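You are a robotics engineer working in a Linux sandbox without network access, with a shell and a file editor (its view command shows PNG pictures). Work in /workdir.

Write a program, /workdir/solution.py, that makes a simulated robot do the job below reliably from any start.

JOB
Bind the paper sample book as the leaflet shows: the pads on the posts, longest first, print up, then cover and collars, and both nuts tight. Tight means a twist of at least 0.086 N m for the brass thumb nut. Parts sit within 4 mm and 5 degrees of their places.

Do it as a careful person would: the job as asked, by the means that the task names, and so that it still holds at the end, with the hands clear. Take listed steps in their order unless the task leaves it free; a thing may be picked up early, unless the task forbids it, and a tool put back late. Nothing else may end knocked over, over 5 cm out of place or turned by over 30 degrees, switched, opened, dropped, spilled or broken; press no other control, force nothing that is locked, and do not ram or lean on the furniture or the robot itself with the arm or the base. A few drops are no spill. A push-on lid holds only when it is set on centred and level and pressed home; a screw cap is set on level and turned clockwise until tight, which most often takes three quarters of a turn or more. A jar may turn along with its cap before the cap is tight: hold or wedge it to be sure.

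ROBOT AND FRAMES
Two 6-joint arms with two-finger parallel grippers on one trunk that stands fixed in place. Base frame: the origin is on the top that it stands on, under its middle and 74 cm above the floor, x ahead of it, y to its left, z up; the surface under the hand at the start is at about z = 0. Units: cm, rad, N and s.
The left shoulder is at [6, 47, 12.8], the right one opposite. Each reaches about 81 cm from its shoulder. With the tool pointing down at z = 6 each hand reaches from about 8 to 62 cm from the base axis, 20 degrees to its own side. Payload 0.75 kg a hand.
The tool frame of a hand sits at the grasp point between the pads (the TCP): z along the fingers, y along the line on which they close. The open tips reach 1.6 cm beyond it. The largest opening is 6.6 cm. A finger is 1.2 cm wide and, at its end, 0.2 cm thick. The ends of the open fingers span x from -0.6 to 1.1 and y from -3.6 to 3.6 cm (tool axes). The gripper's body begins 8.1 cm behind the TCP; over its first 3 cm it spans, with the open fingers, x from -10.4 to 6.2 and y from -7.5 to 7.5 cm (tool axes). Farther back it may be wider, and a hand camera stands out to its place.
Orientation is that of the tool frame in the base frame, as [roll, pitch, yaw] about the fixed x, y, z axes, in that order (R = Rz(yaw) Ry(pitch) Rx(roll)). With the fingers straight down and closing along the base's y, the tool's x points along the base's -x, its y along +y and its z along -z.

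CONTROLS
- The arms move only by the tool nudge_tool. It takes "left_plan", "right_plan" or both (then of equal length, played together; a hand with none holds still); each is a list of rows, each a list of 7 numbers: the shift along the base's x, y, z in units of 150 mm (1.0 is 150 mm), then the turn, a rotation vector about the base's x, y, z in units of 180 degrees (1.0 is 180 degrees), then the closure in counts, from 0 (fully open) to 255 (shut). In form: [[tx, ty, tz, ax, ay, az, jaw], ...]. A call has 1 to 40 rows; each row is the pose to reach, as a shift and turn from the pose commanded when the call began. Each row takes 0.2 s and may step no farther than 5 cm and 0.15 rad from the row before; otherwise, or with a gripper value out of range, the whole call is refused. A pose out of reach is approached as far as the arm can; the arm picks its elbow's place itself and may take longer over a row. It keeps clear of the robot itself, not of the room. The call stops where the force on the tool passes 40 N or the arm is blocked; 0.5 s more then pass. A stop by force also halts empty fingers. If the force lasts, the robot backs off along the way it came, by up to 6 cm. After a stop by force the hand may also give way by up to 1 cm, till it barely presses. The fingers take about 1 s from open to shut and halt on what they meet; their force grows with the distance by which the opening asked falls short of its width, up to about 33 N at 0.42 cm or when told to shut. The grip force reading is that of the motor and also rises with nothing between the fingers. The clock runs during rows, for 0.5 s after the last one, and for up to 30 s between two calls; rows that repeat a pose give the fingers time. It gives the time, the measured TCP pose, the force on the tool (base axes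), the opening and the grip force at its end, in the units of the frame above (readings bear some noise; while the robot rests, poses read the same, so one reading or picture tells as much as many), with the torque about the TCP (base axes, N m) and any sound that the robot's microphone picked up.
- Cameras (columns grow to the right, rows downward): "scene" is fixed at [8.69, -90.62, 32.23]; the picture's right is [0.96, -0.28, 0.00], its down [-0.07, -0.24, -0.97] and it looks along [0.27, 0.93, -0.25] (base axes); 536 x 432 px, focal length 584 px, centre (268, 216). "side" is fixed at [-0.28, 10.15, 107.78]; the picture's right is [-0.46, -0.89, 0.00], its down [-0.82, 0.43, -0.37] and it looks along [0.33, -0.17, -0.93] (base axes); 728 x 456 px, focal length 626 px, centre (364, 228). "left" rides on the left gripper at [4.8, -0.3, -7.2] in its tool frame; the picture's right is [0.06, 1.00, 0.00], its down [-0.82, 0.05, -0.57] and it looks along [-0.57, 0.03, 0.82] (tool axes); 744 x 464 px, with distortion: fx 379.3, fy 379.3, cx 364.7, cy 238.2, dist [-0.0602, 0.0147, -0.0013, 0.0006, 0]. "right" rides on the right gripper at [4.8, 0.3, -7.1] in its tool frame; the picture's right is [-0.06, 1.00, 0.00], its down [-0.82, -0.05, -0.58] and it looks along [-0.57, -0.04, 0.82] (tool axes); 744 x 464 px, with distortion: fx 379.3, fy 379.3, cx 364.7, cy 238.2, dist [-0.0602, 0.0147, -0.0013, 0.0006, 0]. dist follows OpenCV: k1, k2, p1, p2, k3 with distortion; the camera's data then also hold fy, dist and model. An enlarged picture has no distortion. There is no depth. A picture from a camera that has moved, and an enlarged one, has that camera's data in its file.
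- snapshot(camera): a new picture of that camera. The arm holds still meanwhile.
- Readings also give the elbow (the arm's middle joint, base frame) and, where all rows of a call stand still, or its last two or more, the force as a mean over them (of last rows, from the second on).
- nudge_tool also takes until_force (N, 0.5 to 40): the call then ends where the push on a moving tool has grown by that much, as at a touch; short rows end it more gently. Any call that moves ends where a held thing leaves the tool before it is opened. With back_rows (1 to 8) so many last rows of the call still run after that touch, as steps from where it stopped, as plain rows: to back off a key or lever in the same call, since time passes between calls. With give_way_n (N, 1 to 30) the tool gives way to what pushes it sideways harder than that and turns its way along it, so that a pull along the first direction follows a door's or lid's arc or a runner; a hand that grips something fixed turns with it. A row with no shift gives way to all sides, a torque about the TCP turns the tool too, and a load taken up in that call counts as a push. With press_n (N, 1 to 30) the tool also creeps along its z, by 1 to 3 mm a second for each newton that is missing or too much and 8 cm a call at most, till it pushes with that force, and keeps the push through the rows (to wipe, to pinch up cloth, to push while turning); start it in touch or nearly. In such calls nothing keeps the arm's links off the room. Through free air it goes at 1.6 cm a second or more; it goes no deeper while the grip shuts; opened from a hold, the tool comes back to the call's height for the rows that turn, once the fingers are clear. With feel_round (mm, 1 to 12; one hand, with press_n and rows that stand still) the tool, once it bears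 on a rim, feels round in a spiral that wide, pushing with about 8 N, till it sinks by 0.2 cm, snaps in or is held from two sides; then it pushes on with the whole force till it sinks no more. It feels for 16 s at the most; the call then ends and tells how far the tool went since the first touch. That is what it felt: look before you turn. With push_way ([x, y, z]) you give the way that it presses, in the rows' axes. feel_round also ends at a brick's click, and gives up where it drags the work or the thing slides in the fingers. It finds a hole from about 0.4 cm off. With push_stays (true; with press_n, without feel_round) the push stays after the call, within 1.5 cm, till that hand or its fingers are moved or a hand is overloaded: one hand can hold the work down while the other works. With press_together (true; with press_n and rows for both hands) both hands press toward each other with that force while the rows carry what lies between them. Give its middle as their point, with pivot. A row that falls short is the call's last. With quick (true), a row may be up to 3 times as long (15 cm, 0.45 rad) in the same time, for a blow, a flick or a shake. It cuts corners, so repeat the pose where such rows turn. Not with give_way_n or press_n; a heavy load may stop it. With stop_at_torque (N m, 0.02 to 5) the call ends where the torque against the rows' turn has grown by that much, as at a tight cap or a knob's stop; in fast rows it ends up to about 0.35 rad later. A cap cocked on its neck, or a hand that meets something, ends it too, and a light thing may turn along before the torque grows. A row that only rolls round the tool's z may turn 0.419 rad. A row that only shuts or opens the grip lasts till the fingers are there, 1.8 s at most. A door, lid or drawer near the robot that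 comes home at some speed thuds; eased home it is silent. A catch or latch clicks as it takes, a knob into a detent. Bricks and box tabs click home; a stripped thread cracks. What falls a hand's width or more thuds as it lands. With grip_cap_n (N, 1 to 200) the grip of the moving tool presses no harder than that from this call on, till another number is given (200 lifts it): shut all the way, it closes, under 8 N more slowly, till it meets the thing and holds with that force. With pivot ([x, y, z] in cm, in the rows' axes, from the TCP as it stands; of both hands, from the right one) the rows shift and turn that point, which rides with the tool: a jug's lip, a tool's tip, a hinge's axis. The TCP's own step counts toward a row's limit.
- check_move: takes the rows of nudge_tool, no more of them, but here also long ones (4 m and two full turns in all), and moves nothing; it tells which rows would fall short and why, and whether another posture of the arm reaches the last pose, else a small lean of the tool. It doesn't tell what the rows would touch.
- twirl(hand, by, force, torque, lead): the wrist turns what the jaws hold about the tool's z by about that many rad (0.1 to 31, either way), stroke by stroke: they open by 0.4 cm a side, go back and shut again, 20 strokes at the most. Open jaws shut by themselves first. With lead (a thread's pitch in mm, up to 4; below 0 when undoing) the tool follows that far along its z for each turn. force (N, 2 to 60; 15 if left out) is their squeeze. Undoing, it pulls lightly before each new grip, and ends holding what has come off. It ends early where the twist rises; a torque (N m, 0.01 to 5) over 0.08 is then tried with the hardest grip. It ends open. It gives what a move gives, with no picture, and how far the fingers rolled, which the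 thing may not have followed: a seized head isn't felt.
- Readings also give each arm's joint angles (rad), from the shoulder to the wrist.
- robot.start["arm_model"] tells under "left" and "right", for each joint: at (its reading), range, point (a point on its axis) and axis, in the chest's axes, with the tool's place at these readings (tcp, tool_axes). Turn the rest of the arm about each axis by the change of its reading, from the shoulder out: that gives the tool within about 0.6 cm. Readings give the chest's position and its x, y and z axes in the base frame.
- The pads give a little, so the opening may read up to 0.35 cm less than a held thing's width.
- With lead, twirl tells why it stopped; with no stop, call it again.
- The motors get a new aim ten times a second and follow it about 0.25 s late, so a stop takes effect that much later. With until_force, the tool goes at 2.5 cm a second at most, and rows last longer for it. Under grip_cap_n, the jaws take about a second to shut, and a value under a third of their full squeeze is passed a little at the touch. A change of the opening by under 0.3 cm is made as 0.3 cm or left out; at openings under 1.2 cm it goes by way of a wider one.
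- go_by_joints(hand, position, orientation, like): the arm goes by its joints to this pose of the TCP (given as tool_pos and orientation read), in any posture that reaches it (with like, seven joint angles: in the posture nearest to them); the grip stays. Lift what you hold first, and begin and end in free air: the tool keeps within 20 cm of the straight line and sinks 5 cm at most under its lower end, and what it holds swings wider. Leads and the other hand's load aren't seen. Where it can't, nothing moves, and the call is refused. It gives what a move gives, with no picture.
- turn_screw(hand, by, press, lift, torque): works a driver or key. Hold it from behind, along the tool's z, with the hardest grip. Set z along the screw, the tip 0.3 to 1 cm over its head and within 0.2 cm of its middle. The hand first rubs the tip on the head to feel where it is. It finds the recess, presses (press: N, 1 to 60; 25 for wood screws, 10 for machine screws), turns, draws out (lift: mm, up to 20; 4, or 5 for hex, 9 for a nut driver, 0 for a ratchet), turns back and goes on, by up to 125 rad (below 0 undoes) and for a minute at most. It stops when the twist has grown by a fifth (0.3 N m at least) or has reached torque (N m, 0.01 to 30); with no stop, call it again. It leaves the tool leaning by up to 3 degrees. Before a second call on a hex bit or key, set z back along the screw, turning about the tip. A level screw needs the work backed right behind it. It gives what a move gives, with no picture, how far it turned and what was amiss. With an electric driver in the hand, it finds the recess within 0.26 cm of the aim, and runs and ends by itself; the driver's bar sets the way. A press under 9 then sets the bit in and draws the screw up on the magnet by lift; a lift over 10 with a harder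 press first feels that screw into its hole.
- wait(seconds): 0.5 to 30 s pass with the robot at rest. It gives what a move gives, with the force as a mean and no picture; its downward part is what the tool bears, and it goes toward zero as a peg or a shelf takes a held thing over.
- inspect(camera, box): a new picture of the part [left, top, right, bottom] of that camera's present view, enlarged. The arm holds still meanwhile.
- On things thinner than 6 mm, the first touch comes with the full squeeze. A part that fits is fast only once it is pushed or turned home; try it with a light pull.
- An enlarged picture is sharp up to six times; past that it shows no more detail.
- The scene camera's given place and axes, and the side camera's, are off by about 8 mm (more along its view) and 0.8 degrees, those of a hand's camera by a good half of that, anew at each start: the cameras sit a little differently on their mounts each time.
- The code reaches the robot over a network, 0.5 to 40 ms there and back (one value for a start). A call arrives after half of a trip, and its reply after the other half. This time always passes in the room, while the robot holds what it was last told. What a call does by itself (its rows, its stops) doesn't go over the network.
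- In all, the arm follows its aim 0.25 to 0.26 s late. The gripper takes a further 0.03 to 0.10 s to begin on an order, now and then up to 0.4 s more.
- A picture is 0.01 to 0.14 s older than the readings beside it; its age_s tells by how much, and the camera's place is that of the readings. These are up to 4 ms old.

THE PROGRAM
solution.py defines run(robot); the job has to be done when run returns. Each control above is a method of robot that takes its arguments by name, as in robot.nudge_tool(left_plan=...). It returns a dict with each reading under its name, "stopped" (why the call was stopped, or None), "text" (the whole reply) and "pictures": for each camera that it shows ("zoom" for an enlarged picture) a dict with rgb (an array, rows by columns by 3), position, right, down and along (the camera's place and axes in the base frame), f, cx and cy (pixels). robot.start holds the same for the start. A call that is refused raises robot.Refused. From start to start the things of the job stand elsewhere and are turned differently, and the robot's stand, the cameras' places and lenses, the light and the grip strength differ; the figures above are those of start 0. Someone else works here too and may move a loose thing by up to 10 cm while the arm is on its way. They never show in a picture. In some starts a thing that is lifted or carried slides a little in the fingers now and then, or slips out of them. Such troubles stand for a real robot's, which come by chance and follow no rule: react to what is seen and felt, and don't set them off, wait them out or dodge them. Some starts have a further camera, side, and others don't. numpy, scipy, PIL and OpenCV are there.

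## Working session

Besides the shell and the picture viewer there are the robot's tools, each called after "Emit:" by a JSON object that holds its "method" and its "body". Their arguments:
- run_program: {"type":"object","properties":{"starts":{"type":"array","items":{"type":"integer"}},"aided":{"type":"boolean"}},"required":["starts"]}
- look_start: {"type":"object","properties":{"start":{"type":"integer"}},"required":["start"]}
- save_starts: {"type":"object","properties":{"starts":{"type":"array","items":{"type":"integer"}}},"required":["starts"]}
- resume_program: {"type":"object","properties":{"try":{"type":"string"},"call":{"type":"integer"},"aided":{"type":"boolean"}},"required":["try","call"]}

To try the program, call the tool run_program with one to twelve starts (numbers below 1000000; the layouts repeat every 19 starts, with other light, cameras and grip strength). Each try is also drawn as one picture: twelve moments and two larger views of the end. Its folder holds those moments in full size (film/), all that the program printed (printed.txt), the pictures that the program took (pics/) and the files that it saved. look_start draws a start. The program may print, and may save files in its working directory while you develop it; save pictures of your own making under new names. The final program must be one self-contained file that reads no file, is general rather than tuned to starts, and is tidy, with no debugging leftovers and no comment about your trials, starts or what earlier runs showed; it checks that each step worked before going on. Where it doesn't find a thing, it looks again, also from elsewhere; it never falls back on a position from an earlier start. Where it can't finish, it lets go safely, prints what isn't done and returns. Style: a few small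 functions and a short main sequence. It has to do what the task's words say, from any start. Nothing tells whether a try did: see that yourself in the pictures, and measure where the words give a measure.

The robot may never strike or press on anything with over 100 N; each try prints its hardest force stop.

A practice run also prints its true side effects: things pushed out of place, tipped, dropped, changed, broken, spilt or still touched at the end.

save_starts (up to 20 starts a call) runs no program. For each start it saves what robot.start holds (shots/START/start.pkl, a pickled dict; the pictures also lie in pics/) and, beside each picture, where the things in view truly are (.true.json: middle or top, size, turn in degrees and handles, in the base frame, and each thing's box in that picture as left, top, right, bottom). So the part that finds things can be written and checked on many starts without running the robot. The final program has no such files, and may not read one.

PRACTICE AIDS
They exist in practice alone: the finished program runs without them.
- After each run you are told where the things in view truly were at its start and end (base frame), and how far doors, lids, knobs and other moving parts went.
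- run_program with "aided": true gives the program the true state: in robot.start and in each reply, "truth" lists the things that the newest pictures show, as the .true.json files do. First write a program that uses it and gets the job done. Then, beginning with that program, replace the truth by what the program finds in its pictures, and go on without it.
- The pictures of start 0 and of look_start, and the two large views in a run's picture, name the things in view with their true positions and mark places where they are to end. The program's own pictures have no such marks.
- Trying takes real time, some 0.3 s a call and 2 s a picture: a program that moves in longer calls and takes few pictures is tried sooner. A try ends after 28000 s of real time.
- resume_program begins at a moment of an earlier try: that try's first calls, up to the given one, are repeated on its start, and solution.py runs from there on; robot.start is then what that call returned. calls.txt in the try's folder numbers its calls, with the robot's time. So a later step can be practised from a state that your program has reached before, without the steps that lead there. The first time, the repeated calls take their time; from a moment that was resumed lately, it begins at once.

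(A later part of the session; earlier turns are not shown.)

```bash
cd /workdir && ls && wc -l src/* dev/* && cat src/a_base.py src/b_arm.py
```

```text
an1.py
an10.py
an11.py
an12.py
an13.py
an14.py
an15.py
an16.py
an17.py
an18.py
an2.py
an20.py
an21.py
an22.py
an23.py
an24.py
an25.py
an26.py
an27.py
an28.py
an29.py
an3.py
an30.py
an31.py
an4.py
an5.py
an6.py
an7.py
an8.py
an9.py
cal.pkl
dev
fit5.pkl
lay1.py
lay2.py
lay3.py
mk.sh
mont.py
obs.pkl
pics
runs
shots
solution.py
src
src_v1
start0
tab.py
tab2.py
v.png
v1.png
   78 src/a_base.py
  183 src/b_arm.py
  175 src/c_view.py
  136 src/d_things.py
  118 src/e_survey.py
  142 src/f_parts.py
   66 src/g_plan.py
   91 src/h_handle.py
   45 src/i_main.py
   49 dev/collect1.py
   10 dev/collect2.py
   22 dev/devlog.py
   19 dev/exp1.py
   24 dev/exp2.py
   38 dev/exp3.py
   30 dev/kin.py
   12 dev/layouts.py
   28 dev/simple.py
   58 dev/test1.py
    9 dev/test2.py
   71 dev/trace.py
   62 dev/util.py
 1466 total
"""Bind the paper sample book: pads, cover, collars and nuts go onto the two posts.

Lengths are in cm. A pose is a 4 x 4 matrix in the base frame. A pad's frame lies on its top
face, midway between its holes, with x towards the near end of the holes' edge.
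"""
import cv2
import numpy as np
from scipy.spatial.transform import Rotation


class Mishap(Exception):
    """A step did not come off."""


def check(good, trouble):
    if not good:
        raise Mishap(trouble)


# ---------------------------------------------------------------- poses

def turn(vector):
    return cv2.Rodrigues(np.array(vector, float))[0]


def pose(position=(0, 0, 0), axes=np.eye(3)):
    result = np.eye(4)
    result[:3, :3], result[:3, 3] = axes, position
    return result


def level(x, y, z, yaw=0.0):
    return pose((x, y, z), turn((0, 0, yaw)))


def pointing(tilt=0.0):
    """A tool that points down, closes along y and has its tips swung towards x by tilt."""
    return pose(axes=turn((0, np.pi - tilt, 0)))


def moved(start, step):
    """The pose after a shift and a turn, both in base axes."""
    return pose(start[:3, 3] + step[:3], turn(step[3:]) @ start[:3, :3])


def raised(start, height):
    return pose((0, 0, height)) @ start


def gap(start, goal):
    """The step that moves start to goal."""
    spin = Rotation.from_matrix(goal[:3, :3] @ start[:3, :3].T).as_rotvec()
    return np.r_[goal[:3, 3] - start[:3, 3], spin]


def apply(frame, points):
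    return np.asarray(points, float) @ frame[:3, :3].T + frame[:3, 3]


def spread(frames, points):
    """As apply, for an array of frames."""
    return points @ np.swapaxes(frames[..., :3, :3], -1, -2) + frames[..., None, :3, 3]


def heading(frame):
    return np.arctan2(frame[..., 1, 0], frame[..., 0, 0])


def wrapped(angle):
    return (angle + np.pi) % (2 * np.pi) - np.pi


def ramp(value, none, full):
    return np.clip((value - none) / (full - none), 0, 1)


inv, norm = np.linalg.inv, np.linalg.norm


# ---------------------------------------------------------------- arms

JOINTS = [0, 1, 3, 4, 5, 6]
DEAD_BAND = np.array([3, 20, 9, 5, 5, 2]) * 1e-3    # how far each joint trails its command
OPEN, SHUT = 0, 255
TIP = 1.6                                           # the fingertips, beyond the tool's origin
STRETCH = 59.8                                      # from shoulder to wrist, at the most


def camera_pose(picture):
    axes = np.array([picture["right"], picture["down"], picture["along"]]).T
    return pose(picture["position"], Rotation.from_matrix(axes).as_matrix())


class Arm:
    """One arm: its kinematics, the errors of its readings, and moves that allow for friction."""

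    def __init__(self, robot, side):
        self.robot, self.side = robot, side
        start = robot.start
        model = start["arm_model"][side]
        chest = pose(start["chest position"], np.array(start["chest axes"]).T)
        self.rest = np.array(model["at"])[JOINTS]
        self.points = apply(chest, model["point"])[JOINTS]
        self.axes = np.array(model["axis"])[JOINTS] @ chest[:3, :3].T
        self.axes /= norm(self.axes, axis=1)[:, None]
        self.home = self.reading(start)
        self.wrist = apply(inv(self.home), self.points[4])
        self.sample = start["pictures"][side]
        self.mount = inv(self.home) @ camera_pose(self.sample)
        self.errors = np.zeros(11)
        self.lens = np.eye(4)
        self.slack = np.zeros(6)
        self.jaw = OPEN
        self.table = None
        self.take(start)

    def reading(self, reply):
        axes = Rotation.from_euler("xyz", reply[self.side + "_orientation"]).as_matrix()
        return pose(reply[self.side + "_tool_pos"], axes)

    def take(self, reply):
        self.reply, self.opening = reply, reply[self.side + "_opening"]
        self.q = self.solve(self.reading(reply), np.array(reply[self.side + "_joint angles"])[JOINTS], self.chain)

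    def chain(self, q):
        """The tool's pose as the motors read it, and its Jacobian."""
        frame, axes, points = np.eye(4), [], []
        for axis, point, angle in zip(self.axes, self.points, q - self.rest):
            axes.append(frame[:3, :3] @ axis)
            points.append(apply(frame, point))
            spin = turn(axis * angle)
            frame = frame @ pose(point - spin @ point, spin)
        frame = frame @ self.home
        return frame, np.hstack([np.cross(axes, frame[:3, 3] - points), axes]).T

    def true(self, q):
        """As chain, with the joints' offsets and the sag of shoulder and elbow."""
        sag = np.zeros(6)
        sag[1:3] = self.errors[6:8] * self.chain(q)[1][2, 1:3] / 50
        return self.chain(q + self.errors[:6] + sag)

    def solve(self, goal, q, model=None):
        for _ in range(30):
            frame, jacobian = (model or self.true)(q)
            step = np.linalg.lstsq(jacobian, gap(frame, goal), rcond=None)[0]
            q = q + step / max(1, 2 * norm(step))
            if norm(step) < 1e-5:
                return q
        return None

    def camera(self, tool):
        return tool @ pose((0, 0, TIP), turn(self.errors[8:])) @ pose((0, 0, -TIP)) @ self.lens @ self.mount

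    @property
    def tool(self):
        return self.true(self.q)[0]

    def bearings(self, tools):
        """For poses of the tool: the way from shoulder to wrist, its azimuth, and the hand's roll."""
        way = tools[..., :3, :3] @ self.wrist + tools[..., :3, 3] - self.points[1]
        azimuth = np.arctan2(way[..., 1], way[..., 0])
        return way, azimuth, wrapped(azimuth - heading(tools) - np.pi)

    def strain(self, tools):
        """How awkward poses of the tool are. Infinite where they are out of reach."""
        way, azimuth, roll = self.bearings(tools)
        stretch = norm(way, axis=-1)
        cost = ramp(stretch, 55, STRETCH) ** 2 + ramp(norm(way[..., :2], axis=-1), 25, 12) + 0.1 * (roll - azimuth / 2) ** 2
        return np.where((stretch < STRETCH) & (abs(roll) < 2.7), cost, np.inf)

    def posture(self, goal):
        """The joint angles that reach a true pose, or come as near to it as they can."""
        way, azimuth, roll = self.bearings(goal)
        spare = np.sqrt((STRETCH + 0.1) ** 2 - way[2] ** 2) / norm(way[:2]) - 1
        q = self.solve(pose((*way[:2] * min(spare, 0), 0)) @ goal, np.array([azimuth, 0.3, 1.5, 0, 1.3, roll]))
        check(q is not None, "a pose is out of reach")
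        return q

    def play(self, aims, **options):
        """Send poses, as read, that start from the present one."""
        here = self.chain(self.q)[0]
        rows = [[*map(float, gap(here, aim) / np.repeat([15, np.pi], 3)), self.jaw] for aim in aims]
        self.take(self.robot.nudge_tool(**{self.side + "_plan": rows}, **options))
        asked = self.solve(aims[-1], self.q, self.chain)
        if asked is not None:
            self.slack = np.clip(self.slack + asked - self.q, -DEAD_BAND, DEAD_BAND)
        check(not self.reply["stopped"], self.reply["stopped"])

    def course(self, model, start, end, count, bow=0):
        """Poses from one posture to another, on a straight line or one that bows out along x."""
        first, last = model(start)[0][:3, 3], model(end)[0][:3, 3]
        parts = np.linspace(0, 1, count + 1)
        return np.array([pose(first + part * (last - first) + (bow * np.sin(np.pi * part), 0, 0),
                              model(start + part * (end - start))[0][:3, :3])
                         for part in parts - 0.05 * np.sin(2 * np.pi * parts)])

    def move(self, goal, pace=3.0, bow=0, **options):
        """Go to a true pose, at about pace cm a row."""
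        end = self.posture(goal)
        change = end - self.q
        lead = np.where(abs(change) > 1e-3, np.sign(change) * DEAD_BAND - self.slack, 0)
        step = gap(self.chain(self.q)[0], self.chain(end)[0])
        spin = max(abs(change[0] - change[5]), norm(step[3:]))
        count = int(min(38, max((norm(step[:3]) + abs(bow)) / pace, spin / 0.08) + 2))
        aims = self.course(self.chain, self.q + lead, end + lead, count, bow)
        self.play([*aims, aims[-1]], **options)

    def reach(self, goal, within=0.25, pace=3.0):
        for _ in range(4):
            self.move(goal, pace)
            if norm(gap(self.tool, goal) * [1, 1, 1, 10, 10, 10]) < within:
                break

    def press(self, goal):
        """Go gently down to a pose, or until the hand rests on something."""
        for _ in range(4):
            height = self.tool[2, 3]
            self.move(goal, 0.7)
            if not goal[2, 3] + 0.08 < self.tool[2, 3] < height - 0.05:
                break

    def lower(self, goal):
        self.reach(raised(goal, 1.6))
        self.press(goal)

    def grip(self, jaw):
        self.jaw = jaw
        self.play([self.chain(self.q)[0]] * 3)

    def settle(self, held, goal, within):
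        """Bring a held frame over a goal with the light joints, shaken free of their friction."""
        for _ in range(10):
            tool, joints = self.true(self.q)
            miss = gap(tool @ held, goal)
            joints[:3] += np.cross(joints[3:].T, tool[:3, :3] @ held[:3, 3]).T
            if np.hypot(norm(miss[:2]), 1.8 * miss[5]) < within and abs(miss[2]) < 0.2:
                return True
            free = [2, 3, 4, 5] if abs(miss[2]) > 0.15 else [3, 4, 5]
            wanted = [2, 0, 1, 5][-len(free):]
            change, shake = np.zeros(6), np.zeros(6)
            change[free] = np.linalg.solve(joints[np.ix_(wanted, free)], miss[wanted])
            shake[free] = np.array([0, 0, -0.018, 0.018, 0.018, 0.01])[free]
            self.play([self.chain(self.q + change + part * shake)[0] for part in (1, -0.75, 0.55, -0.4, 0.25, -0.1, 0)])
        return False

    def sink(self, depth, **options):
        """Lower the tool by the shoulder alone, which leaves the wrist's aim as it is."""
        shoulder = np.eye(6)[1]
        lead, angle = DEAD_BAND[1] - self.slack[1], -depth / self.true(self.q)[1][2, 1]
        parts = np.linspace(0, 1, 3 + int(depth * 4))
        self.play([self.chain(self.q + shoulder * (lead + part * angle))[0] for part in parts], **options)

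    def look(self, point=None, zoom=1):
        """A picture from the hand's camera, enlarged round a point."""
        if zoom == 1:
            return View(self, self.robot.snapshot(camera=self.side)["pictures"][self.side])
        size, local = np.array(self.sample["rgb"].shape[1::-1]), apply(inv(self.camera(self.tool)), point)
        middle = local[:2] / local[2] * self.sample["f"] + (self.sample["cx"], self.sample["cy"])
        corner = np.clip(middle - size / zoom / 2, 0, size - size / zoom)
        part = [int(edge) for edge in np.r_[corner, corner + size / zoom]]
        return View(self, self.robot.inspect(camera=self.side, box=part)["pictures"]["zoom"])
```

```bash
cd /workdir && cat src/c_view.py src/d_things.py
```

```text
# ---------------------------------------------------------------- pictures

TONES = np.array([[1, 0, 1 / 3], [-1, -1, 1 / 3], [0, 1, 1 / 3]], np.float32)


def tones(rgb):
    """Red against green, blue against green, and brightness, all as logarithms."""
    return np.log(np.float32(rgb) + 1) @ TONES


def like(colour, spread=(0.1, 0.1, 0.25)):
    """A test, from 0 to 1, of how near tones are to a colour."""
    return lambda tone: np.exp(-0.5 * (((tone - np.float32(colour)) / np.float32(spread)) ** 2).sum(-1))


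def glare(tone):
    """Brass that mirrors a lamp."""
    return ramp(tone[..., 1] + 1.5 * tone[..., 0], -0.04, -0.1)


def brass(tone):
    red, blue, _ = np.moveaxis(tone, -1, 0)
    return np.maximum(ramp(blue, -0.05, -0.3), glare(tone)) * ramp(red, 0.4, 0.25) * ramp(red, -0.3, -0.2)


def warmer(warmth):
    """A test for brass, whatever it mirrors, against a ground of a given warmth."""
    return lambda tone: np.maximum(ramp(tone[..., 0] - tone[..., 1] - warmth, 0.03, 0.18), glare(tone))


def steel(tone):
    red, blue, bright = np.moveaxis(tone, -1, 0)
    return (ramp(blue - red + 0.4 * np.maximum(bright, 0), 0.08, 0.28) * ramp(bright, -0.6, -0.4)
            * ramp(blue, 0.03, 0.1) * ramp(red, -0.42, -0.32) * ramp(red, 0.08, 0.0))


def dark(tone):
    return ramp(tone[..., 2], -0.3, -0.65)


class View:
    """A picture of a hand's camera without distortion, with tones taken against the table's."""

    def __init__(self, arm, picture):
        self.arm, self.rgb = arm, picture["rgb"]
        self.f, self.centre = picture["f"], np.array([picture["cx"], picture["cy"]]) - 0.5
        self.matrix = np.array([[self.f, 0, self.centre[0]], [0, self.f, self.centre[1]], [0, 0, 1]])
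        if "dist" in picture:
            self.rgb = cv2.undistort(self.rgb, self.matrix, np.array(picture["dist"]))
        self.tones = tones(cv2.GaussianBlur(self.rgb, (3, 3), 0))
        self.size = np.array(self.rgb.shape[1::-1])
        self.q = arm.solve(camera_pose(picture) @ inv(arm.mount), arm.q, arm.chain)
        self.opening = arm.opening
        self.place()

    def place(self):
        """Set the camera where the arm's present calibration puts it."""
        self.tool = self.arm.true(self.q)[0]
        self.camera = self.arm.camera(self.tool)
        self.hidden = np.zeros(self.size[::-1], np.uint8)
        for side in (-1, 1):
            wedge = np.array([(0.9, -0.1, 1.65), (-0.35, -0.1, 1.65), (-1.6, -0.1, -6), (-1.6, 12, -6),
                              (2.0, 3.8, -4.2)]) + (0, self.opening / 2, 0)
            corners = self.pixels(apply(self.tool, wedge * (1, side, 1)))
            cv2.fillPoly(self.hidden, [np.int32(corners)], 1)

    def pixels(self, points):
        local = apply(inv(self.camera), points)
        return local[..., :2] / np.maximum(local[..., 2:], 0.1) * self.f + self.centre

    def ground(self, pixels, height):
        """Where the rays through pixels meet a level plane."""
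        flat = (np.asarray(pixels, float) - self.centre) / self.f
        rays = np.concatenate([flat, np.ones_like(flat[..., :1])], -1) @ self.camera[:3, :3].T
        return self.camera[:3, 3] + rays * (height - self.camera[2, 3]) / np.minimum(rays[..., 2:], -0.01)

    def shows(self, pixels, margin=2, fingers=True):
        inside = ((pixels >= margin) & (pixels < self.size - 1 - margin)).all(-1)
        column, row = np.int32(np.clip(pixels, 0, self.size - 1)).T
        return inside & ~(fingers & (self.hidden[row, column].T > 0))

    def sample(self, pixels):
        grid = np.float32(pixels).reshape(len(pixels), -1, 2)
        colours = cv2.remap(np.float32(self.rgb), grid, None, cv2.INTER_LINEAR, borderMode=cv2.BORDER_REPLICATE)
        return colours.reshape(*pixels.shape[:-1], 3)

    def tone(self, rgb=None):
        return (self.tones if rgb is None else tones(rgb)) - self.arm.table

    def colour(self, points):
        return np.median(self.tone(self.sample(self.pixels(points)[None]))[0], 0)

    def edges(self, points, tangents, inside, reach):
        """Search across an outline for the places where a colour ends."""
        pixels = self.pixels(points)
        along = self.pixels(points + 0.01 * tangents) - pixels
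        along /= norm(along, axis=1)[:, None]
        across = along[:, ::-1] * (-1, 1)
        steps = np.arange(-reach - 2, reach + 2.1, 0.5)
        grid = pixels[:, None] + steps[:, None] * across[:, None]
        colours = self.sample(grid[:, :, None] + np.array([-1, 0, 1])[:, None] * along[:, None, None]).mean(2)
        member = inside(self.tone(colours))
        slope = cv2.GaussianBlur(norm(colours[:, 5:-3] - colours[:, 3:-5], axis=2), (5, 1), 1.0)
        score = np.sqrt(slope) * np.maximum(member[:, :-8] - member[:, 8:], 0)
        rows, best = np.arange(len(points))[:, None], score.argmax(1)[:, None]
        near = np.clip(best + np.arange(-3, 4), 0, slope.shape[1] - 1)
        weights = np.maximum(slope[rows, near] - 0.6 * slope[rows, near].max(1)[:, None], 0) + 1e-6
        offsets = (weights * steps[4:-4][near]).sum(1) / weights.sum(1)
        return pixels + offsets[:, None] * across, across, score.max(1) > 0.5


def line(start, end, count):
    """Outline points with their tangents. Seen from the camera, the inside is on the left."""
    start, end = np.array(start, float), np.array(end, float)
    points = start + (np.arange(count)[:, None] + 0.5) / count * (end - start)
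    return np.stack([points, np.tile((end - start) / norm(end - start), (count, 1))], 1)


def arc(centre, radius, first, last, count):
    angles = first + (np.arange(count) + 0.5) / count * (last - first)
    out = np.c_[np.cos(angles), np.sin(angles), 0 * angles]
    return np.stack([centre + radius * out, np.cross((0, 0, np.sign(last - first)), out)], 1)


def rectangle(back, front, half, long=24, short=12):
    corners = [(back, -half, 0), (front, -half, 0), (front, half, 0), (back, half, 0), (back, -half, 0)]
    return np.vstack([line(a, b, n) for a, b, n in zip(corners, corners[1:], (long, short) * 2)])


def silhouette(eye, points, count=60):
    """The outline of the hull of points near the origin, as an eye sees it."""
    back = eye / norm(eye)
    right = np.cross((0.6, 0.8, 0), back)
    flat = points @ np.array([right, np.cross(back, right)]).T / ((eye - points) @ back)[:, None]
    hull = cv2.convexHull(np.float32(1000 * flat), returnPoints=False)[:, 0]
    hull = np.r_[hull, hull[0]]
    way = np.r_[0, np.cumsum(norm(np.diff(flat[hull], axis=0), axis=1))]
    index, part = np.divmod(np.interp((np.arange(count) + 0.5) / count * way[-1], way, np.arange(len(way))), 1)
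    start, end = points[hull[np.int32(index)]], points[hull[np.int32(index) + 1]]
    return np.stack([start + part[:, None] * (end - start), (end - start) / norm(end - start, axis=1)[:, None]], 1)


class Fit:
    """The pose at which a thing's outlines lie on a picture's edges.

    parts(eye) lists outlines and the colour test of their inside, for a camera at eye in the
    thing's frame. spread is the doubt in the guess, shifts then turns, in base axes.
    """

    def __init__(self, view, parts, guess, spread, reach=(10, 6, 3, 2), fingers=True):
        self.view, self.pose = view, guess
        prior = np.diag(np.array(spread, float) ** -2)
        for width in reach:
            found = []
            for outline, inside in parts(apply(inv(self.pose), view.camera[:3, 3])):
                points, tangents = apply(self.pose, outline[:, 0]), outline[:, 1] @ self.pose[:3, :3].T
                shown = view.shows(view.pixels(points), 3, fingers)
                found.append((outline[:, 0], shown, *view.edges(points, tangents, inside, width)))
            local, shown, pixels, across, sharp = (np.concatenate(column) for column in zip(*found))
            for scale in width * np.array([0.7, 0.5, 0.3, 0.25]):
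                points = apply(self.pose, local)
                miss = ((view.pixels(points) - pixels) * across).sum(1)
                slopes = np.stack([((view.pixels(points + 1e-3 * axis) - pixels) * across).sum(1) - miss
                                   for axis in np.eye(3)], 1) * 1e3
                slopes = np.hstack([slopes, np.cross(points - self.pose[:3, 3], slopes)])
                weighted = slopes.T * (shown & sharp) / (1 + (miss / scale) ** 2) ** 2
                self.information = weighted @ slopes
                pull = weighted @ miss + prior @ gap(guess, self.pose)
                self.pose = moved(self.pose, -np.linalg.solve(self.information + prior, pull))
        self.relative = inv(view.camera) @ self.pose
        self.points, self.miss = local, miss
        self.shown, self.hits = shown, shown & sharp & (abs(miss) < 1.2 * max(1, view.f / 800))
        self.share = self.hits.sum() / max(shown.sum(), 1)


# ---------------------------------------------------------------- the things of the job

# name: length, thickness and tone, in the leaflet's order
SHEETS = {"black pad": (20.0, 0.6, (-0.20, 0.31, -0.68)), "purple pad": (18.5, 0.6, (0.20, 0.70, -0.22)),
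          "blue pad": (17.0, 0.6, (-0.51, 0.60, -0.22)), "teal pad": (15.5, 0.6, (-0.87, 0.18, -0.19)),
          "green pad": (14.0, 0.6, (-0.62, -0.22, -0.23)), "yellow pad": (12.5, 0.6, (0.03, -0.53, 0.07)),
          "orange pad": (11.0, 0.6, (0.35, -0.29, -0.09)), "red pad": (9.5, 0.6, (0.67, 0.20, -0.24)),
          "pink pad": (8.0, 0.6, (0.16, 0.24, 0.17)), "cover": (6.5, 0.5, (0.25, 0.01, -0.41))}
STACK = np.cumsum([sheet[1] for sheet in SHEETS.values()])
HALF_WIDTH, HOLE_END, HOLE_RADIUS, POST_Y = 2.8, 1.19, 0.32, 1.8
BOARD_TOP, POST_HEIGHT, POST_RADIUS = 1.0, 7.3, 0.235
PLATE = (-22.56, 3.43, 4.99)
REST_TOP = 1.4


def finger_parts(opening):
    corners = np.array([(-0.47, 0, 0.5), (-0.3, 0, 1.6), (0.77, 0, 1.6), (0.96, 0.68, 0.4)]) + (0, opening / 2, 0)
    sides = (corners[::-1], corners * (1, -1, 1))
    outline = np.vstack([line(side[k], side[k + 1], 16)[2:-2] for side in sides for k in range(3)])
    return lambda eye: [(outline, dark)]


def sheet_parts(name, inside):
    rim = rectangle(HOLE_END - SHEETS[name][0], HOLE_END, HALF_WIDTH)
    holes = [arc((0, side * POST_Y, 0), HOLE_RADIUS, 2 * np.pi, 0, 12) for side in (-1, 1)]
    return lambda eye: [(np.vstack([rim, *holes]), inside)]


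def post_outline(eye, y, lowest):
    """The two sides and the far rim of the tip of a post, from a height over the board upwards."""
    away = np.arctan2(y - eye[1], -eye[0])
    foot, top = np.array([0, y, lowest]), np.array([0, y, POST_HEIGHT - 0.12])
    left = POST_RADIUS * np.array([-np.sin(away), np.cos(away), 0])
    return np.vstack([line(foot - left, top - left, 14), line(top + left, foot + left, 14),
                      arc((0, y, POST_HEIGHT), POST_RADIUS - 0.05, away - 1.1, away + 1.1, 8)])


def board_parts(eye):
    return [(rectangle(*PLATE), steel)] + [(post_outline(eye, y, 0.8), brass) for y in (-POST_Y, POST_Y)]


def calibrate_lens(arm, views):
    """Learn how the camera sits on its mount from the fingertips' outline."""
    arm.table = np.median(np.vstack([tones(view.rgb[5:150:3, ::3]).reshape(-1, 3) for view in views]), 0)
    fits = [Fit(view, finger_parts(view.opening), view.tool, [0.5] * 3 + [0.008] * 3, (40, 25, 10, 5, 3, 2), False)
            for view in views]
    best = max(fits, key=lambda fit: fit.share)
    arm.lens = inv(best.pose) @ best.view.tool @ arm.lens
    for view in views:
        view.place()
    return best.share > 0.85


def blobs(mask, smallest):
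    mask = cv2.morphologyEx(np.uint8(mask), cv2.MORPH_OPEN, np.ones((3, 3), np.uint8))
    outlines = cv2.findContours(mask, cv2.RETR_EXTERNAL, cv2.CHAIN_APPROX_NONE)[0]
    return [outline[:, 0] for outline in outlines if cv2.contourArea(outline) >= smallest]


def box(points, yaw):
    """The level frame, length and width of the least box round points, facing roughly along yaw."""
    middle, (length, width), angle = cv2.minAreaRect(np.float32(points[:, :2]))
    angle = np.radians(angle)
    if width > length:
        length, width, angle = width, length, angle + np.pi / 2
    return level(*middle, points[0, 2], angle + np.pi * (np.cos(angle - yaw) < 0)), length, width


def colour_within(view, outline):
    mask = cv2.fillPoly(np.zeros_like(view.hidden), [outline], 1)
    return np.median(view.tone(view.rgb[mask > 0]), 0)


def find_sheet(view, name, yaw=0.0, top=REST_TOP + 0.6, lean=0.05):
    """The best fit of a pad or the cover in a picture. Its holes are expected along yaw."""
    length, _, colour = SHEETS[name]
    fits = []
    for outline in blobs((like(colour, (0.06, 0.08, 0.2))(view.tone()) > 0.15) & (view.hidden == 0), 150):
        frame, long, wide = box(view.ground(outline, top), yaw)
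        parts = sheet_parts(name, like(colour_within(view, outline), (0.08, 0.08, 0.15)))
        for quarter, along, across in ((0, long, wide), (2, long, wide), (1, wide, long), (3, wide, long)):
            if 0.55 * length < along < 1.2 * length + 1 and 4.3 < across < 7.5 and frame[0, 3] < 60:
                guess = frame @ level(0, 0, 0, quarter * np.pi / 2) @ pose((along / 2 - HOLE_END, 0, 0))
                fit = Fit(view, parts, guess, [2, 2, 2, lean, lean, 0.1])
                if fit.share > 0.55 and fit.hits[24:36].sum() > 5 and fit.hits.sum() > 45:
                    fits.append((fit.hits.sum() + 5 * np.cos(heading(fit.pose) - yaw), fit))
    return max(fits, key=lambda entry: entry[0])[1] if fits else None


def find_board(view):
    """The best fit of the plate that holds the back board with its posts."""
    fits = []
    for outline in blobs((steel(view.tone()) > 0.5) & (view.hidden == 0), 1000):
        frame, long, wide = box(view.ground(outline, BOARD_TOP), 0)
        if 17 < long < 29 and 8 < wide < 12.5:
            for end in (long / 2 - PLATE[1], -long / 2 - PLATE[0]):
                fit = Fit(view, board_parts, frame @ pose((end, 0, 0)), [2, 2, 2, 0.05, 0.05, 0.1], (16, 12, 8, 5, 3, 2))
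                if fit.share > 0.6 and fit.hits[72:].sum() > 20 and fit.hits[:72].sum() > 35:
                    fits.append(fit)
    return max(fits, key=lambda fit: fit.hits.sum()) if fits else None


def calibrate_joints(arms, marks):
    """Adjust the arms' errors till all fits of a thing agree and show it level at its height.

    marks lists name, height and fit. Returns each thing's pose.
    """
    places = {name: np.array([*fit.pose[:2, 3], heading(fit.pose)]) for name, _, fit in marks}
    doubt = np.r_[np.tile([0.01, 0.015, 0.015, 0.06, 0.03, 0.08, 0.01, 0.01, 0.008, 0.008, 0.008], len(arms)),
                  np.full(3 * len(places), 100)]
    for patience in (1e5, 1e3, 100, 30, 10, 10, 10):
        normal = np.diag(doubt ** -2)
        pull = normal @ np.concatenate([arm.errors for arm in arms] + [np.zeros(3 * len(places))])
        for name, height, fit in marks:
            arm, (x, y, yaw) = fit.view.arm, places[name]
            tool, joints = arm.true(fit.view.q)
            seen = arm.camera(tool) @ fit.relative
            lens = np.vstack([np.cross(tool[:3, :3].T, -TIP * tool[:3, 2]).T, tool[:3, :3]])
            twists = np.hstack([joints, joints[:, 1:3] * joints[2, 1:3] / 50, lens])
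            twists[:3] += np.cross(twists[3:].T, seen[:3, 3] - tool[:3, 3]).T
            slopes = np.zeros((6, len(doubt)))
            slopes[:, 11 * arms.index(arm):][:, :11] = twists
            slopes[[0, 1, 5], 11 * len(arms) + 3 * list(places).index(name) + np.arange(3)] = -1
            miss = gap(level(x, y, height, yaw), seen)
            weight = inv(inv(fit.information + 1e-3 * np.eye(6)) + np.diag([0.03] * 3 + [0.002] * 3) ** 2)
            weight /= 1 + miss @ weight @ miss / patience
            normal += slopes.T @ weight @ slopes
            pull += slopes.T @ weight @ miss
        step = -np.linalg.solve(normal, pull)
        for arm, part in zip(arms, step[:11 * len(arms)].reshape(-1, 11)):
            arm.errors += part
        for place, part in zip(places.values(), step[11 * len(arms):].reshape(-1, 3)):
            place += part
    return {name: level(*places[name][:2], height, places[name][2]) for name, height, _ in marks}
```

```bash
cd /workdir && cat src/e_survey.py src/f_parts.py
```

```text
# ---------------------------------------------------------------- the table

CELL = 0.25
GRID = np.dstack(np.meshgrid(np.arange(-10, 75, CELL), np.arange(-75, 75, CELL), indexing="ij"))
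TURNS = np.radians(np.arange(-180, 180, 15))


def mosaic(views, height, measure=lambda tone: tone):
    """What pictures show at each cell of a level plane, the nearer ones counting more. 0 where none does."""
    points = np.dstack([GRID, np.full(GRID.shape[:2], height)])
    total, weights = 0, 1e-9
    for view in views:
        pixels = view.pixels(points)
        weight = np.atleast_3d(view.shows(pixels, 6) * (30 / norm(points - view.camera[:3, 3], axis=2)) ** 8)
        total, weights = total + weight * np.atleast_3d(measure(view.tone(view.sample(pixels)))), weights + weight
    return np.squeeze(total / weights)


def cells(points):
    index = np.int32(np.round((points[..., :2] - GRID[0, 0]) / CELL))
    return tuple(np.moveaxis(np.clip(index, 0, np.array(GRID.shape[:2]) - 1), -1, 0))


def hand_points(opening):
    """Points on the fingers and on the underside of the gripper and its camera, in the tool's frame."""
    fingers = [(x * (1 + 0.15 * up) + 0.2, side * (opening / 2 + out * (0.25 + 0.62 * up)), TIP - up)
               for x in (-0.6, 0.6) for side in (-1, 1) for out in (0, 1) for up in (0, 0.6, 1.2, 2.4, 4, 6)]
    body = [(x, y, -8.1) for x in np.linspace(-10.4, 6.2, 9) for y in np.linspace(-7.5, 7.5, 8)]
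    return np.array(fingers + body + [(x, y, -6.5) for x in (4, 6) for y in (-2.5, 0, 2.5)])


class Table:
    """Where the table is taken up, and how high."""

    def __init__(self, views, board, bases):
        red, blue, _ = np.moveaxis(cv2.GaussianBlur(mosaic(views, 0.3), (0, 0), 1), -1, 0)
        self.taken = (red - blue > 0.09) | (red - blue < -0.13) | (abs(red + 0.4 * blue) > 0.06) | (red == 0)
        solid = cv2.morphologyEx(np.uint8(self.taken & (GRID[..., 0] > 50)), cv2.MORPH_CLOSE, np.ones((5, 5)))
        behind = np.maximum.accumulate(cv2.morphologyEx(solid, cv2.MORPH_OPEN, np.ones((36, 36))), 0)
        self.tall = 3.0 * behind + 1.75 * CELL * np.cumsum(behind, 0)
        for centre, radius, height in [((0, 0), 5, 5), ((0, 0), 3, 20)] + [(base[:2], 7.5, 20) for base in bases]:
            self.tall[norm(GRID - centre, axis=2) < radius] = height
        x, y = np.moveaxis((GRID - board[:2, 3]) @ board[:2, :2], -1, 0)
        for length, top in [(0, 0)] + list(zip([sheet[0] for sheet in SHEETS.values()], STACK)):
            self.tall[(x > HOLE_END - length) & (x < HOLE_END) & (abs(y) < HALF_WIDTH)] = BOARD_TOP + top
        self.tall[(abs(x) < HOLE_END) & (abs(y) < HALF_WIDTH)] = BOARD_TOP + POST_HEIGHT + 0.5
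        self.taken |= (self.tall > 0) | (GRID[..., 0] < 0)
        self.tall = cv2.dilate(self.tall, np.ones((7, 7)))

    def room(self, ignore=None):
        """How far each cell is from the nearest thing, but for a small one at a given place."""
        free = ~self.taken if ignore is None else ~self.taken | (norm(GRID - ignore[:2, 3], axis=2) < 1.35)
        return CELL * cv2.distanceTransform(np.uint8(free), cv2.DIST_L2, 5)

    def risk(self, tools, opening, room):
        """How near poses of the hand come to things. Infinite where they meet a tall one."""
        points = spread(tools, hand_points(opening))
        index, z = cells(points), points[..., 2]
        crowded = (ramp(room[index], 1.0, 0) * ramp(z, 2.6, 1.4)).sum(-1) / 8
        return np.where(((self.tall[index] > 0) & (self.tall[index] + 0.5 > z)).any(-1), np.inf, crowded)

    def clear_height(self, tools, points):
        """The height at which the tool, with these points on it, passes over everything on its way."""
        places = spread(tools, points)
        return (np.maximum(self.tall[cells(places)], 2.2) + 1.6 - places[..., 2] + tools[:, 2:3, 3]).max()


# ---------------------------------------------------------------- survey

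# where the left hand's camera looks from: x, y, z, yaw and tilt in degrees
LOOKOUTS = [(28, 24, 40, 0, 6), (30, 24, 40, 0, -22), (19, 26, 39, 0, -24), (18, 36, 31, 20, 0), (20, 8, 30, -30, -5),
            (16, 22, 32, -80, -8)]


def lookout(arm, x, y, z, yaw, tilt):
    side = np.sign(arm.points[0, 1])
    arm.move(level(x, side * y, z, np.radians(side * yaw)) @ pointing(np.radians(tilt)) @ pose(-arm.mount[:3, 3]))
    return arm.look()


def park(arm):
    home = level(27, 0.85 * arm.points[0, 1], 25) @ pointing()
    if arm.tool[2, 3] < 12:
        arm.move(raised(arm.tool, 13 - arm.tool[2, 3]))
    if norm(gap(arm.tool, home)) > 3:
        arm.move(home)


def look_round(arms, shift=0):
    views = []
    for arm in arms:
        park(arm)
    for arm in arms:
        views += [lookout(arm, *place + shift * np.array([-1, 2, -2, 6, 0])) for place in LOOKOUTS]
        park(arm)
    return views


def sightings(views):
    marks = []
    for view in views:
        marks += [(name, REST_TOP + SHEETS[name][1], find_sheet(view, name)) for name in SHEETS]
        marks.append(("board", BOARD_TOP, find_board(view)))
    return [mark for mark in marks if mark[2] and mark[2].share > 0.7]


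def survey(arms):
    """Look over the table and calibrate both arms on what lies there. Returns places and pictures."""
    views = look_round(arms)
    for arm in arms:
        calibrate_lens(arm, [view for view in views if view.arm is arm])
    for _ in range(2):
        places = calibrate_joints(arms, sightings(views))
        for view in views:
            view.place()
    return places, views


# ---------------------------------------------------------------- the parts

TILTS = np.radians([0, 12, 24])


def search_widths(view, guess, widths):
    """Widths in cm as pixels at a thing's distance."""
    return np.int32(np.maximum(view.f / norm(guess[:3, 3] - view.camera[:3, 3]) * np.array(widths), 3))


class Sheet:
    """A pad or the cover. It is gripped by its long edges, just behind the holes."""

    width, jaw, zoom, stand_off, upright, is_round = 2 * HALF_WIDTH, OPEN, 1, (-4, 0, 0), True, False

    def __init__(self, name, place):
        self.name, self.place = name, place
        self.length, self.foot, self.colour = SHEETS[name]
        self.points = np.array([(x, y, -self.foot) for x in HOLE_END - np.linspace(0, self.length, 13)
                                for y in (-HALF_WIDTH, 0, HALF_WIDTH)])

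    def alike(self, frames):
        return np.array(frames)

    def ways(self):
        """The tool's pose on the part as it is taken and as it is left, and whether that suits the posts."""
        grasps = [pose((-2, 0, -self.foot - 0.1)) @ pointing(tilt) @ pose((0, 0, -TIP)) for tilt in TILTS]
        return [(grasp, grasp, True) for grasp in grasps]

    def find(self, bench):
        fits = [fit for fit in (find_sheet(view, self.name) for view in bench.views) if fit]
        return max(fits, key=lambda fit: fit.hits.sum() * fit.share).pose if fits else None

    def fit(self, view, guess, held=False):
        colour = view.colour(apply(guess, [(x, y, 0) for x in np.linspace(-2, 0.5, 6) for y in np.linspace(-1, 1, 6)]))
        fit = Fit(view, sheet_parts(self.name, like(colour, (0.1, 0.1, 0.2))), guess, [1, 1, 1, 0.04, 0.08, 0.1],
                  search_widths(view, guess, [0.8, 0.4, 0.2, 0.1, 0.05, 0]), not held)
        pinned = fit.hits[24:36].sum() + fit.hits[72:].sum() > 12
        return fit if like(self.colour, (0.09, 0.1, 0.5))(colour) > 0.1 and fit.share > 0.6 and pinned else None

    def examine(self, view):
        return self.fit(view, self.place)


class Round:
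    """A collar or a nut. Its frame is level and lies at its middle."""

    width, jaw, zoom, stand_off, upright, is_round = 1.5, 150, 3, (1, 0, 1.8), True, True

    def __init__(self):
        self.place = None
        self.points = arc((0, 0, -self.foot), 0.75, 0, 2 * np.pi, 8)[:, 0]

    def alike(self, frames):
        return np.array([frame @ level(0, 0, 0, yaw) for frame in frames for yaw in TURNS])

    def grasp(self, tilt, depth=None):
        """Unless told how far they reach past the middle, the fingertips go down to the table."""
        depth = depth or (self.foot - 0.5 * np.sin(tilt)) / np.cos(tilt)
        return pointing(tilt) @ pose((-0.2, 0, depth - TIP))

    def peaks(self, views):
        """The places that most look like this kind of part, the best first."""
        radius = CELL * np.hypot(*np.mgrid[-8:9, -8:9])
        inner, outer = radius < 0.7, abs(radius - self.halo) < 0.25
        score = cv2.filter2D(mosaic(views, 1.5 * self.foot, self.metal), -1, inner / inner.sum() - outer / outer.sum())
        tops = (score == cv2.dilate(score, np.ones((7, 7)))) & (score > 0.3)
        return GRID[tops][np.argsort(-score[tops])]

    def find(self, bench):
        for place in self.peaks(bench.views):
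            if bench.table.tall[cells(place)] == 0 and all(norm(place - other) > 1.5 for other in bench.visited):
                bench.visited.append(place)
                return level(*place, self.foot)

    def fit_outline(self, view, parts, guess, held, yaw=0):
        lean = 0.03 if held else 1e-3
        return Fit(view, parts, guess, [0.5, 0.5, 0.5, lean, lean, yaw + 1e-3],
                   search_widths(view, guess, [0.4, 0.25, 0.15, 0.08, 0.04, 0]), not held)

    def examine(self, view):
        for place in self.peaks([view])[:3]:
            fit = self.examine_at(view, level(*place, self.foot, heading(self.place)))
            if fit:
                return fit


class Collar(Round):
    name, foot, halo, metal = "collar", 0.3, 1.25, staticmethod(steel)

    def ways(self):
        return [(self.grasp(tilt), self.grasp(tilt), True) for tilt in TILTS]

    def fit(self, view, guess, held=False):
        top = (0, 0, self.foot)
        ring = np.vstack([arc(top, 0.75, 0, 2 * np.pi, 48), arc(top, 0.28, 2 * np.pi, 0, 24)])
        inside = like(view.colour(apply(guess, arc(top, 0.5, 0, 2 * np.pi, 24)[:, 0])), (0.05, 0.06, 0.2))
        fit = self.fit_outline(view, lambda eye: [(ring, inside)], guess, held)
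        return fit if fit.share > 0.6 and fit.hits[:48].sum() > 20 else None

    examine_at = fit


class Nut(Round):
    """Lying on its side, its open end points along its frame's x."""

    name, foot, halo, metal = "nut", 0.6, 1.55, staticmethod(brass)
    HULL = np.vstack([arc((0, 0, z), radius, 0, 2 * np.pi, 60)[:, 0]
                      for radius, z in [(0.69, 0.6), (0.75, 0.54), (0.75, -0.35), (0.7, -0.4), (0.575, -0.6)]])
    tipped = 0      # quarter turns from upright

    @property
    def upright(self):
        return self.tipped == 0

    def ways(self):
        if self.upright:
            return [(self.grasp(tilt), self.grasp(tilt), tilt == 0) for tilt in TILTS]
        forward, back = self.grasp(np.radians(40), 0.4), self.grasp(np.radians(-30), 0.4)
        return [(forward, back, False), (level(0, 0, 0, np.pi) @ back, forward, False)]

    def fit(self, view, guess, held=False):
        points = self.HULL @ turn((0, self.tipped * np.pi / 2, 0))
        around = view.colour(apply(guess, silhouette(apply(inv(guess), view.camera[:3, 3]), 1.4 * points)[:, 0]))
        inside = warmer(max(around[0] - around[1], -0.02))
        fit = self.fit_outline(view, lambda eye: [(silhouette(eye, points), inside)], guess, held, 0.3 * (self.tipped == 1))
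        return fit if fit.share > 0.55 else None

    def examine_at(self, view, guess):
        """Tell how the nut lies: by its outline, and by whether its top is smooth or shows the bore."""
        trials = []
        for self.tipped, yaw in [(0, 0)] + [(1, yaw) for yaw in TURNS[::2]]:
            fit = self.fit(view, guess @ level(0, 0, 0, yaw))
            trials += [(fit.share, self.tipped, fit)] if fit and fit.share > 0.8 else []
        _, self.tipped, fit = max(trials, key=lambda trial: trial[0], default=(0, 0, None))
        if fit and self.upright:
            face = np.dstack([*np.mgrid[-16:17, -16:17] / 40, np.full((33, 33), self.foot)])
            bright = view.tone(view.sample(view.pixels(apply(fit.pose, face))))[..., 2]
            self.tipped = 2 * ((cv2.GaussianBlur(bright, (0, 0), 1) - cv2.GaussianBlur(bright, (0, 0), 3)).std() > 0.013)
        return fit
```

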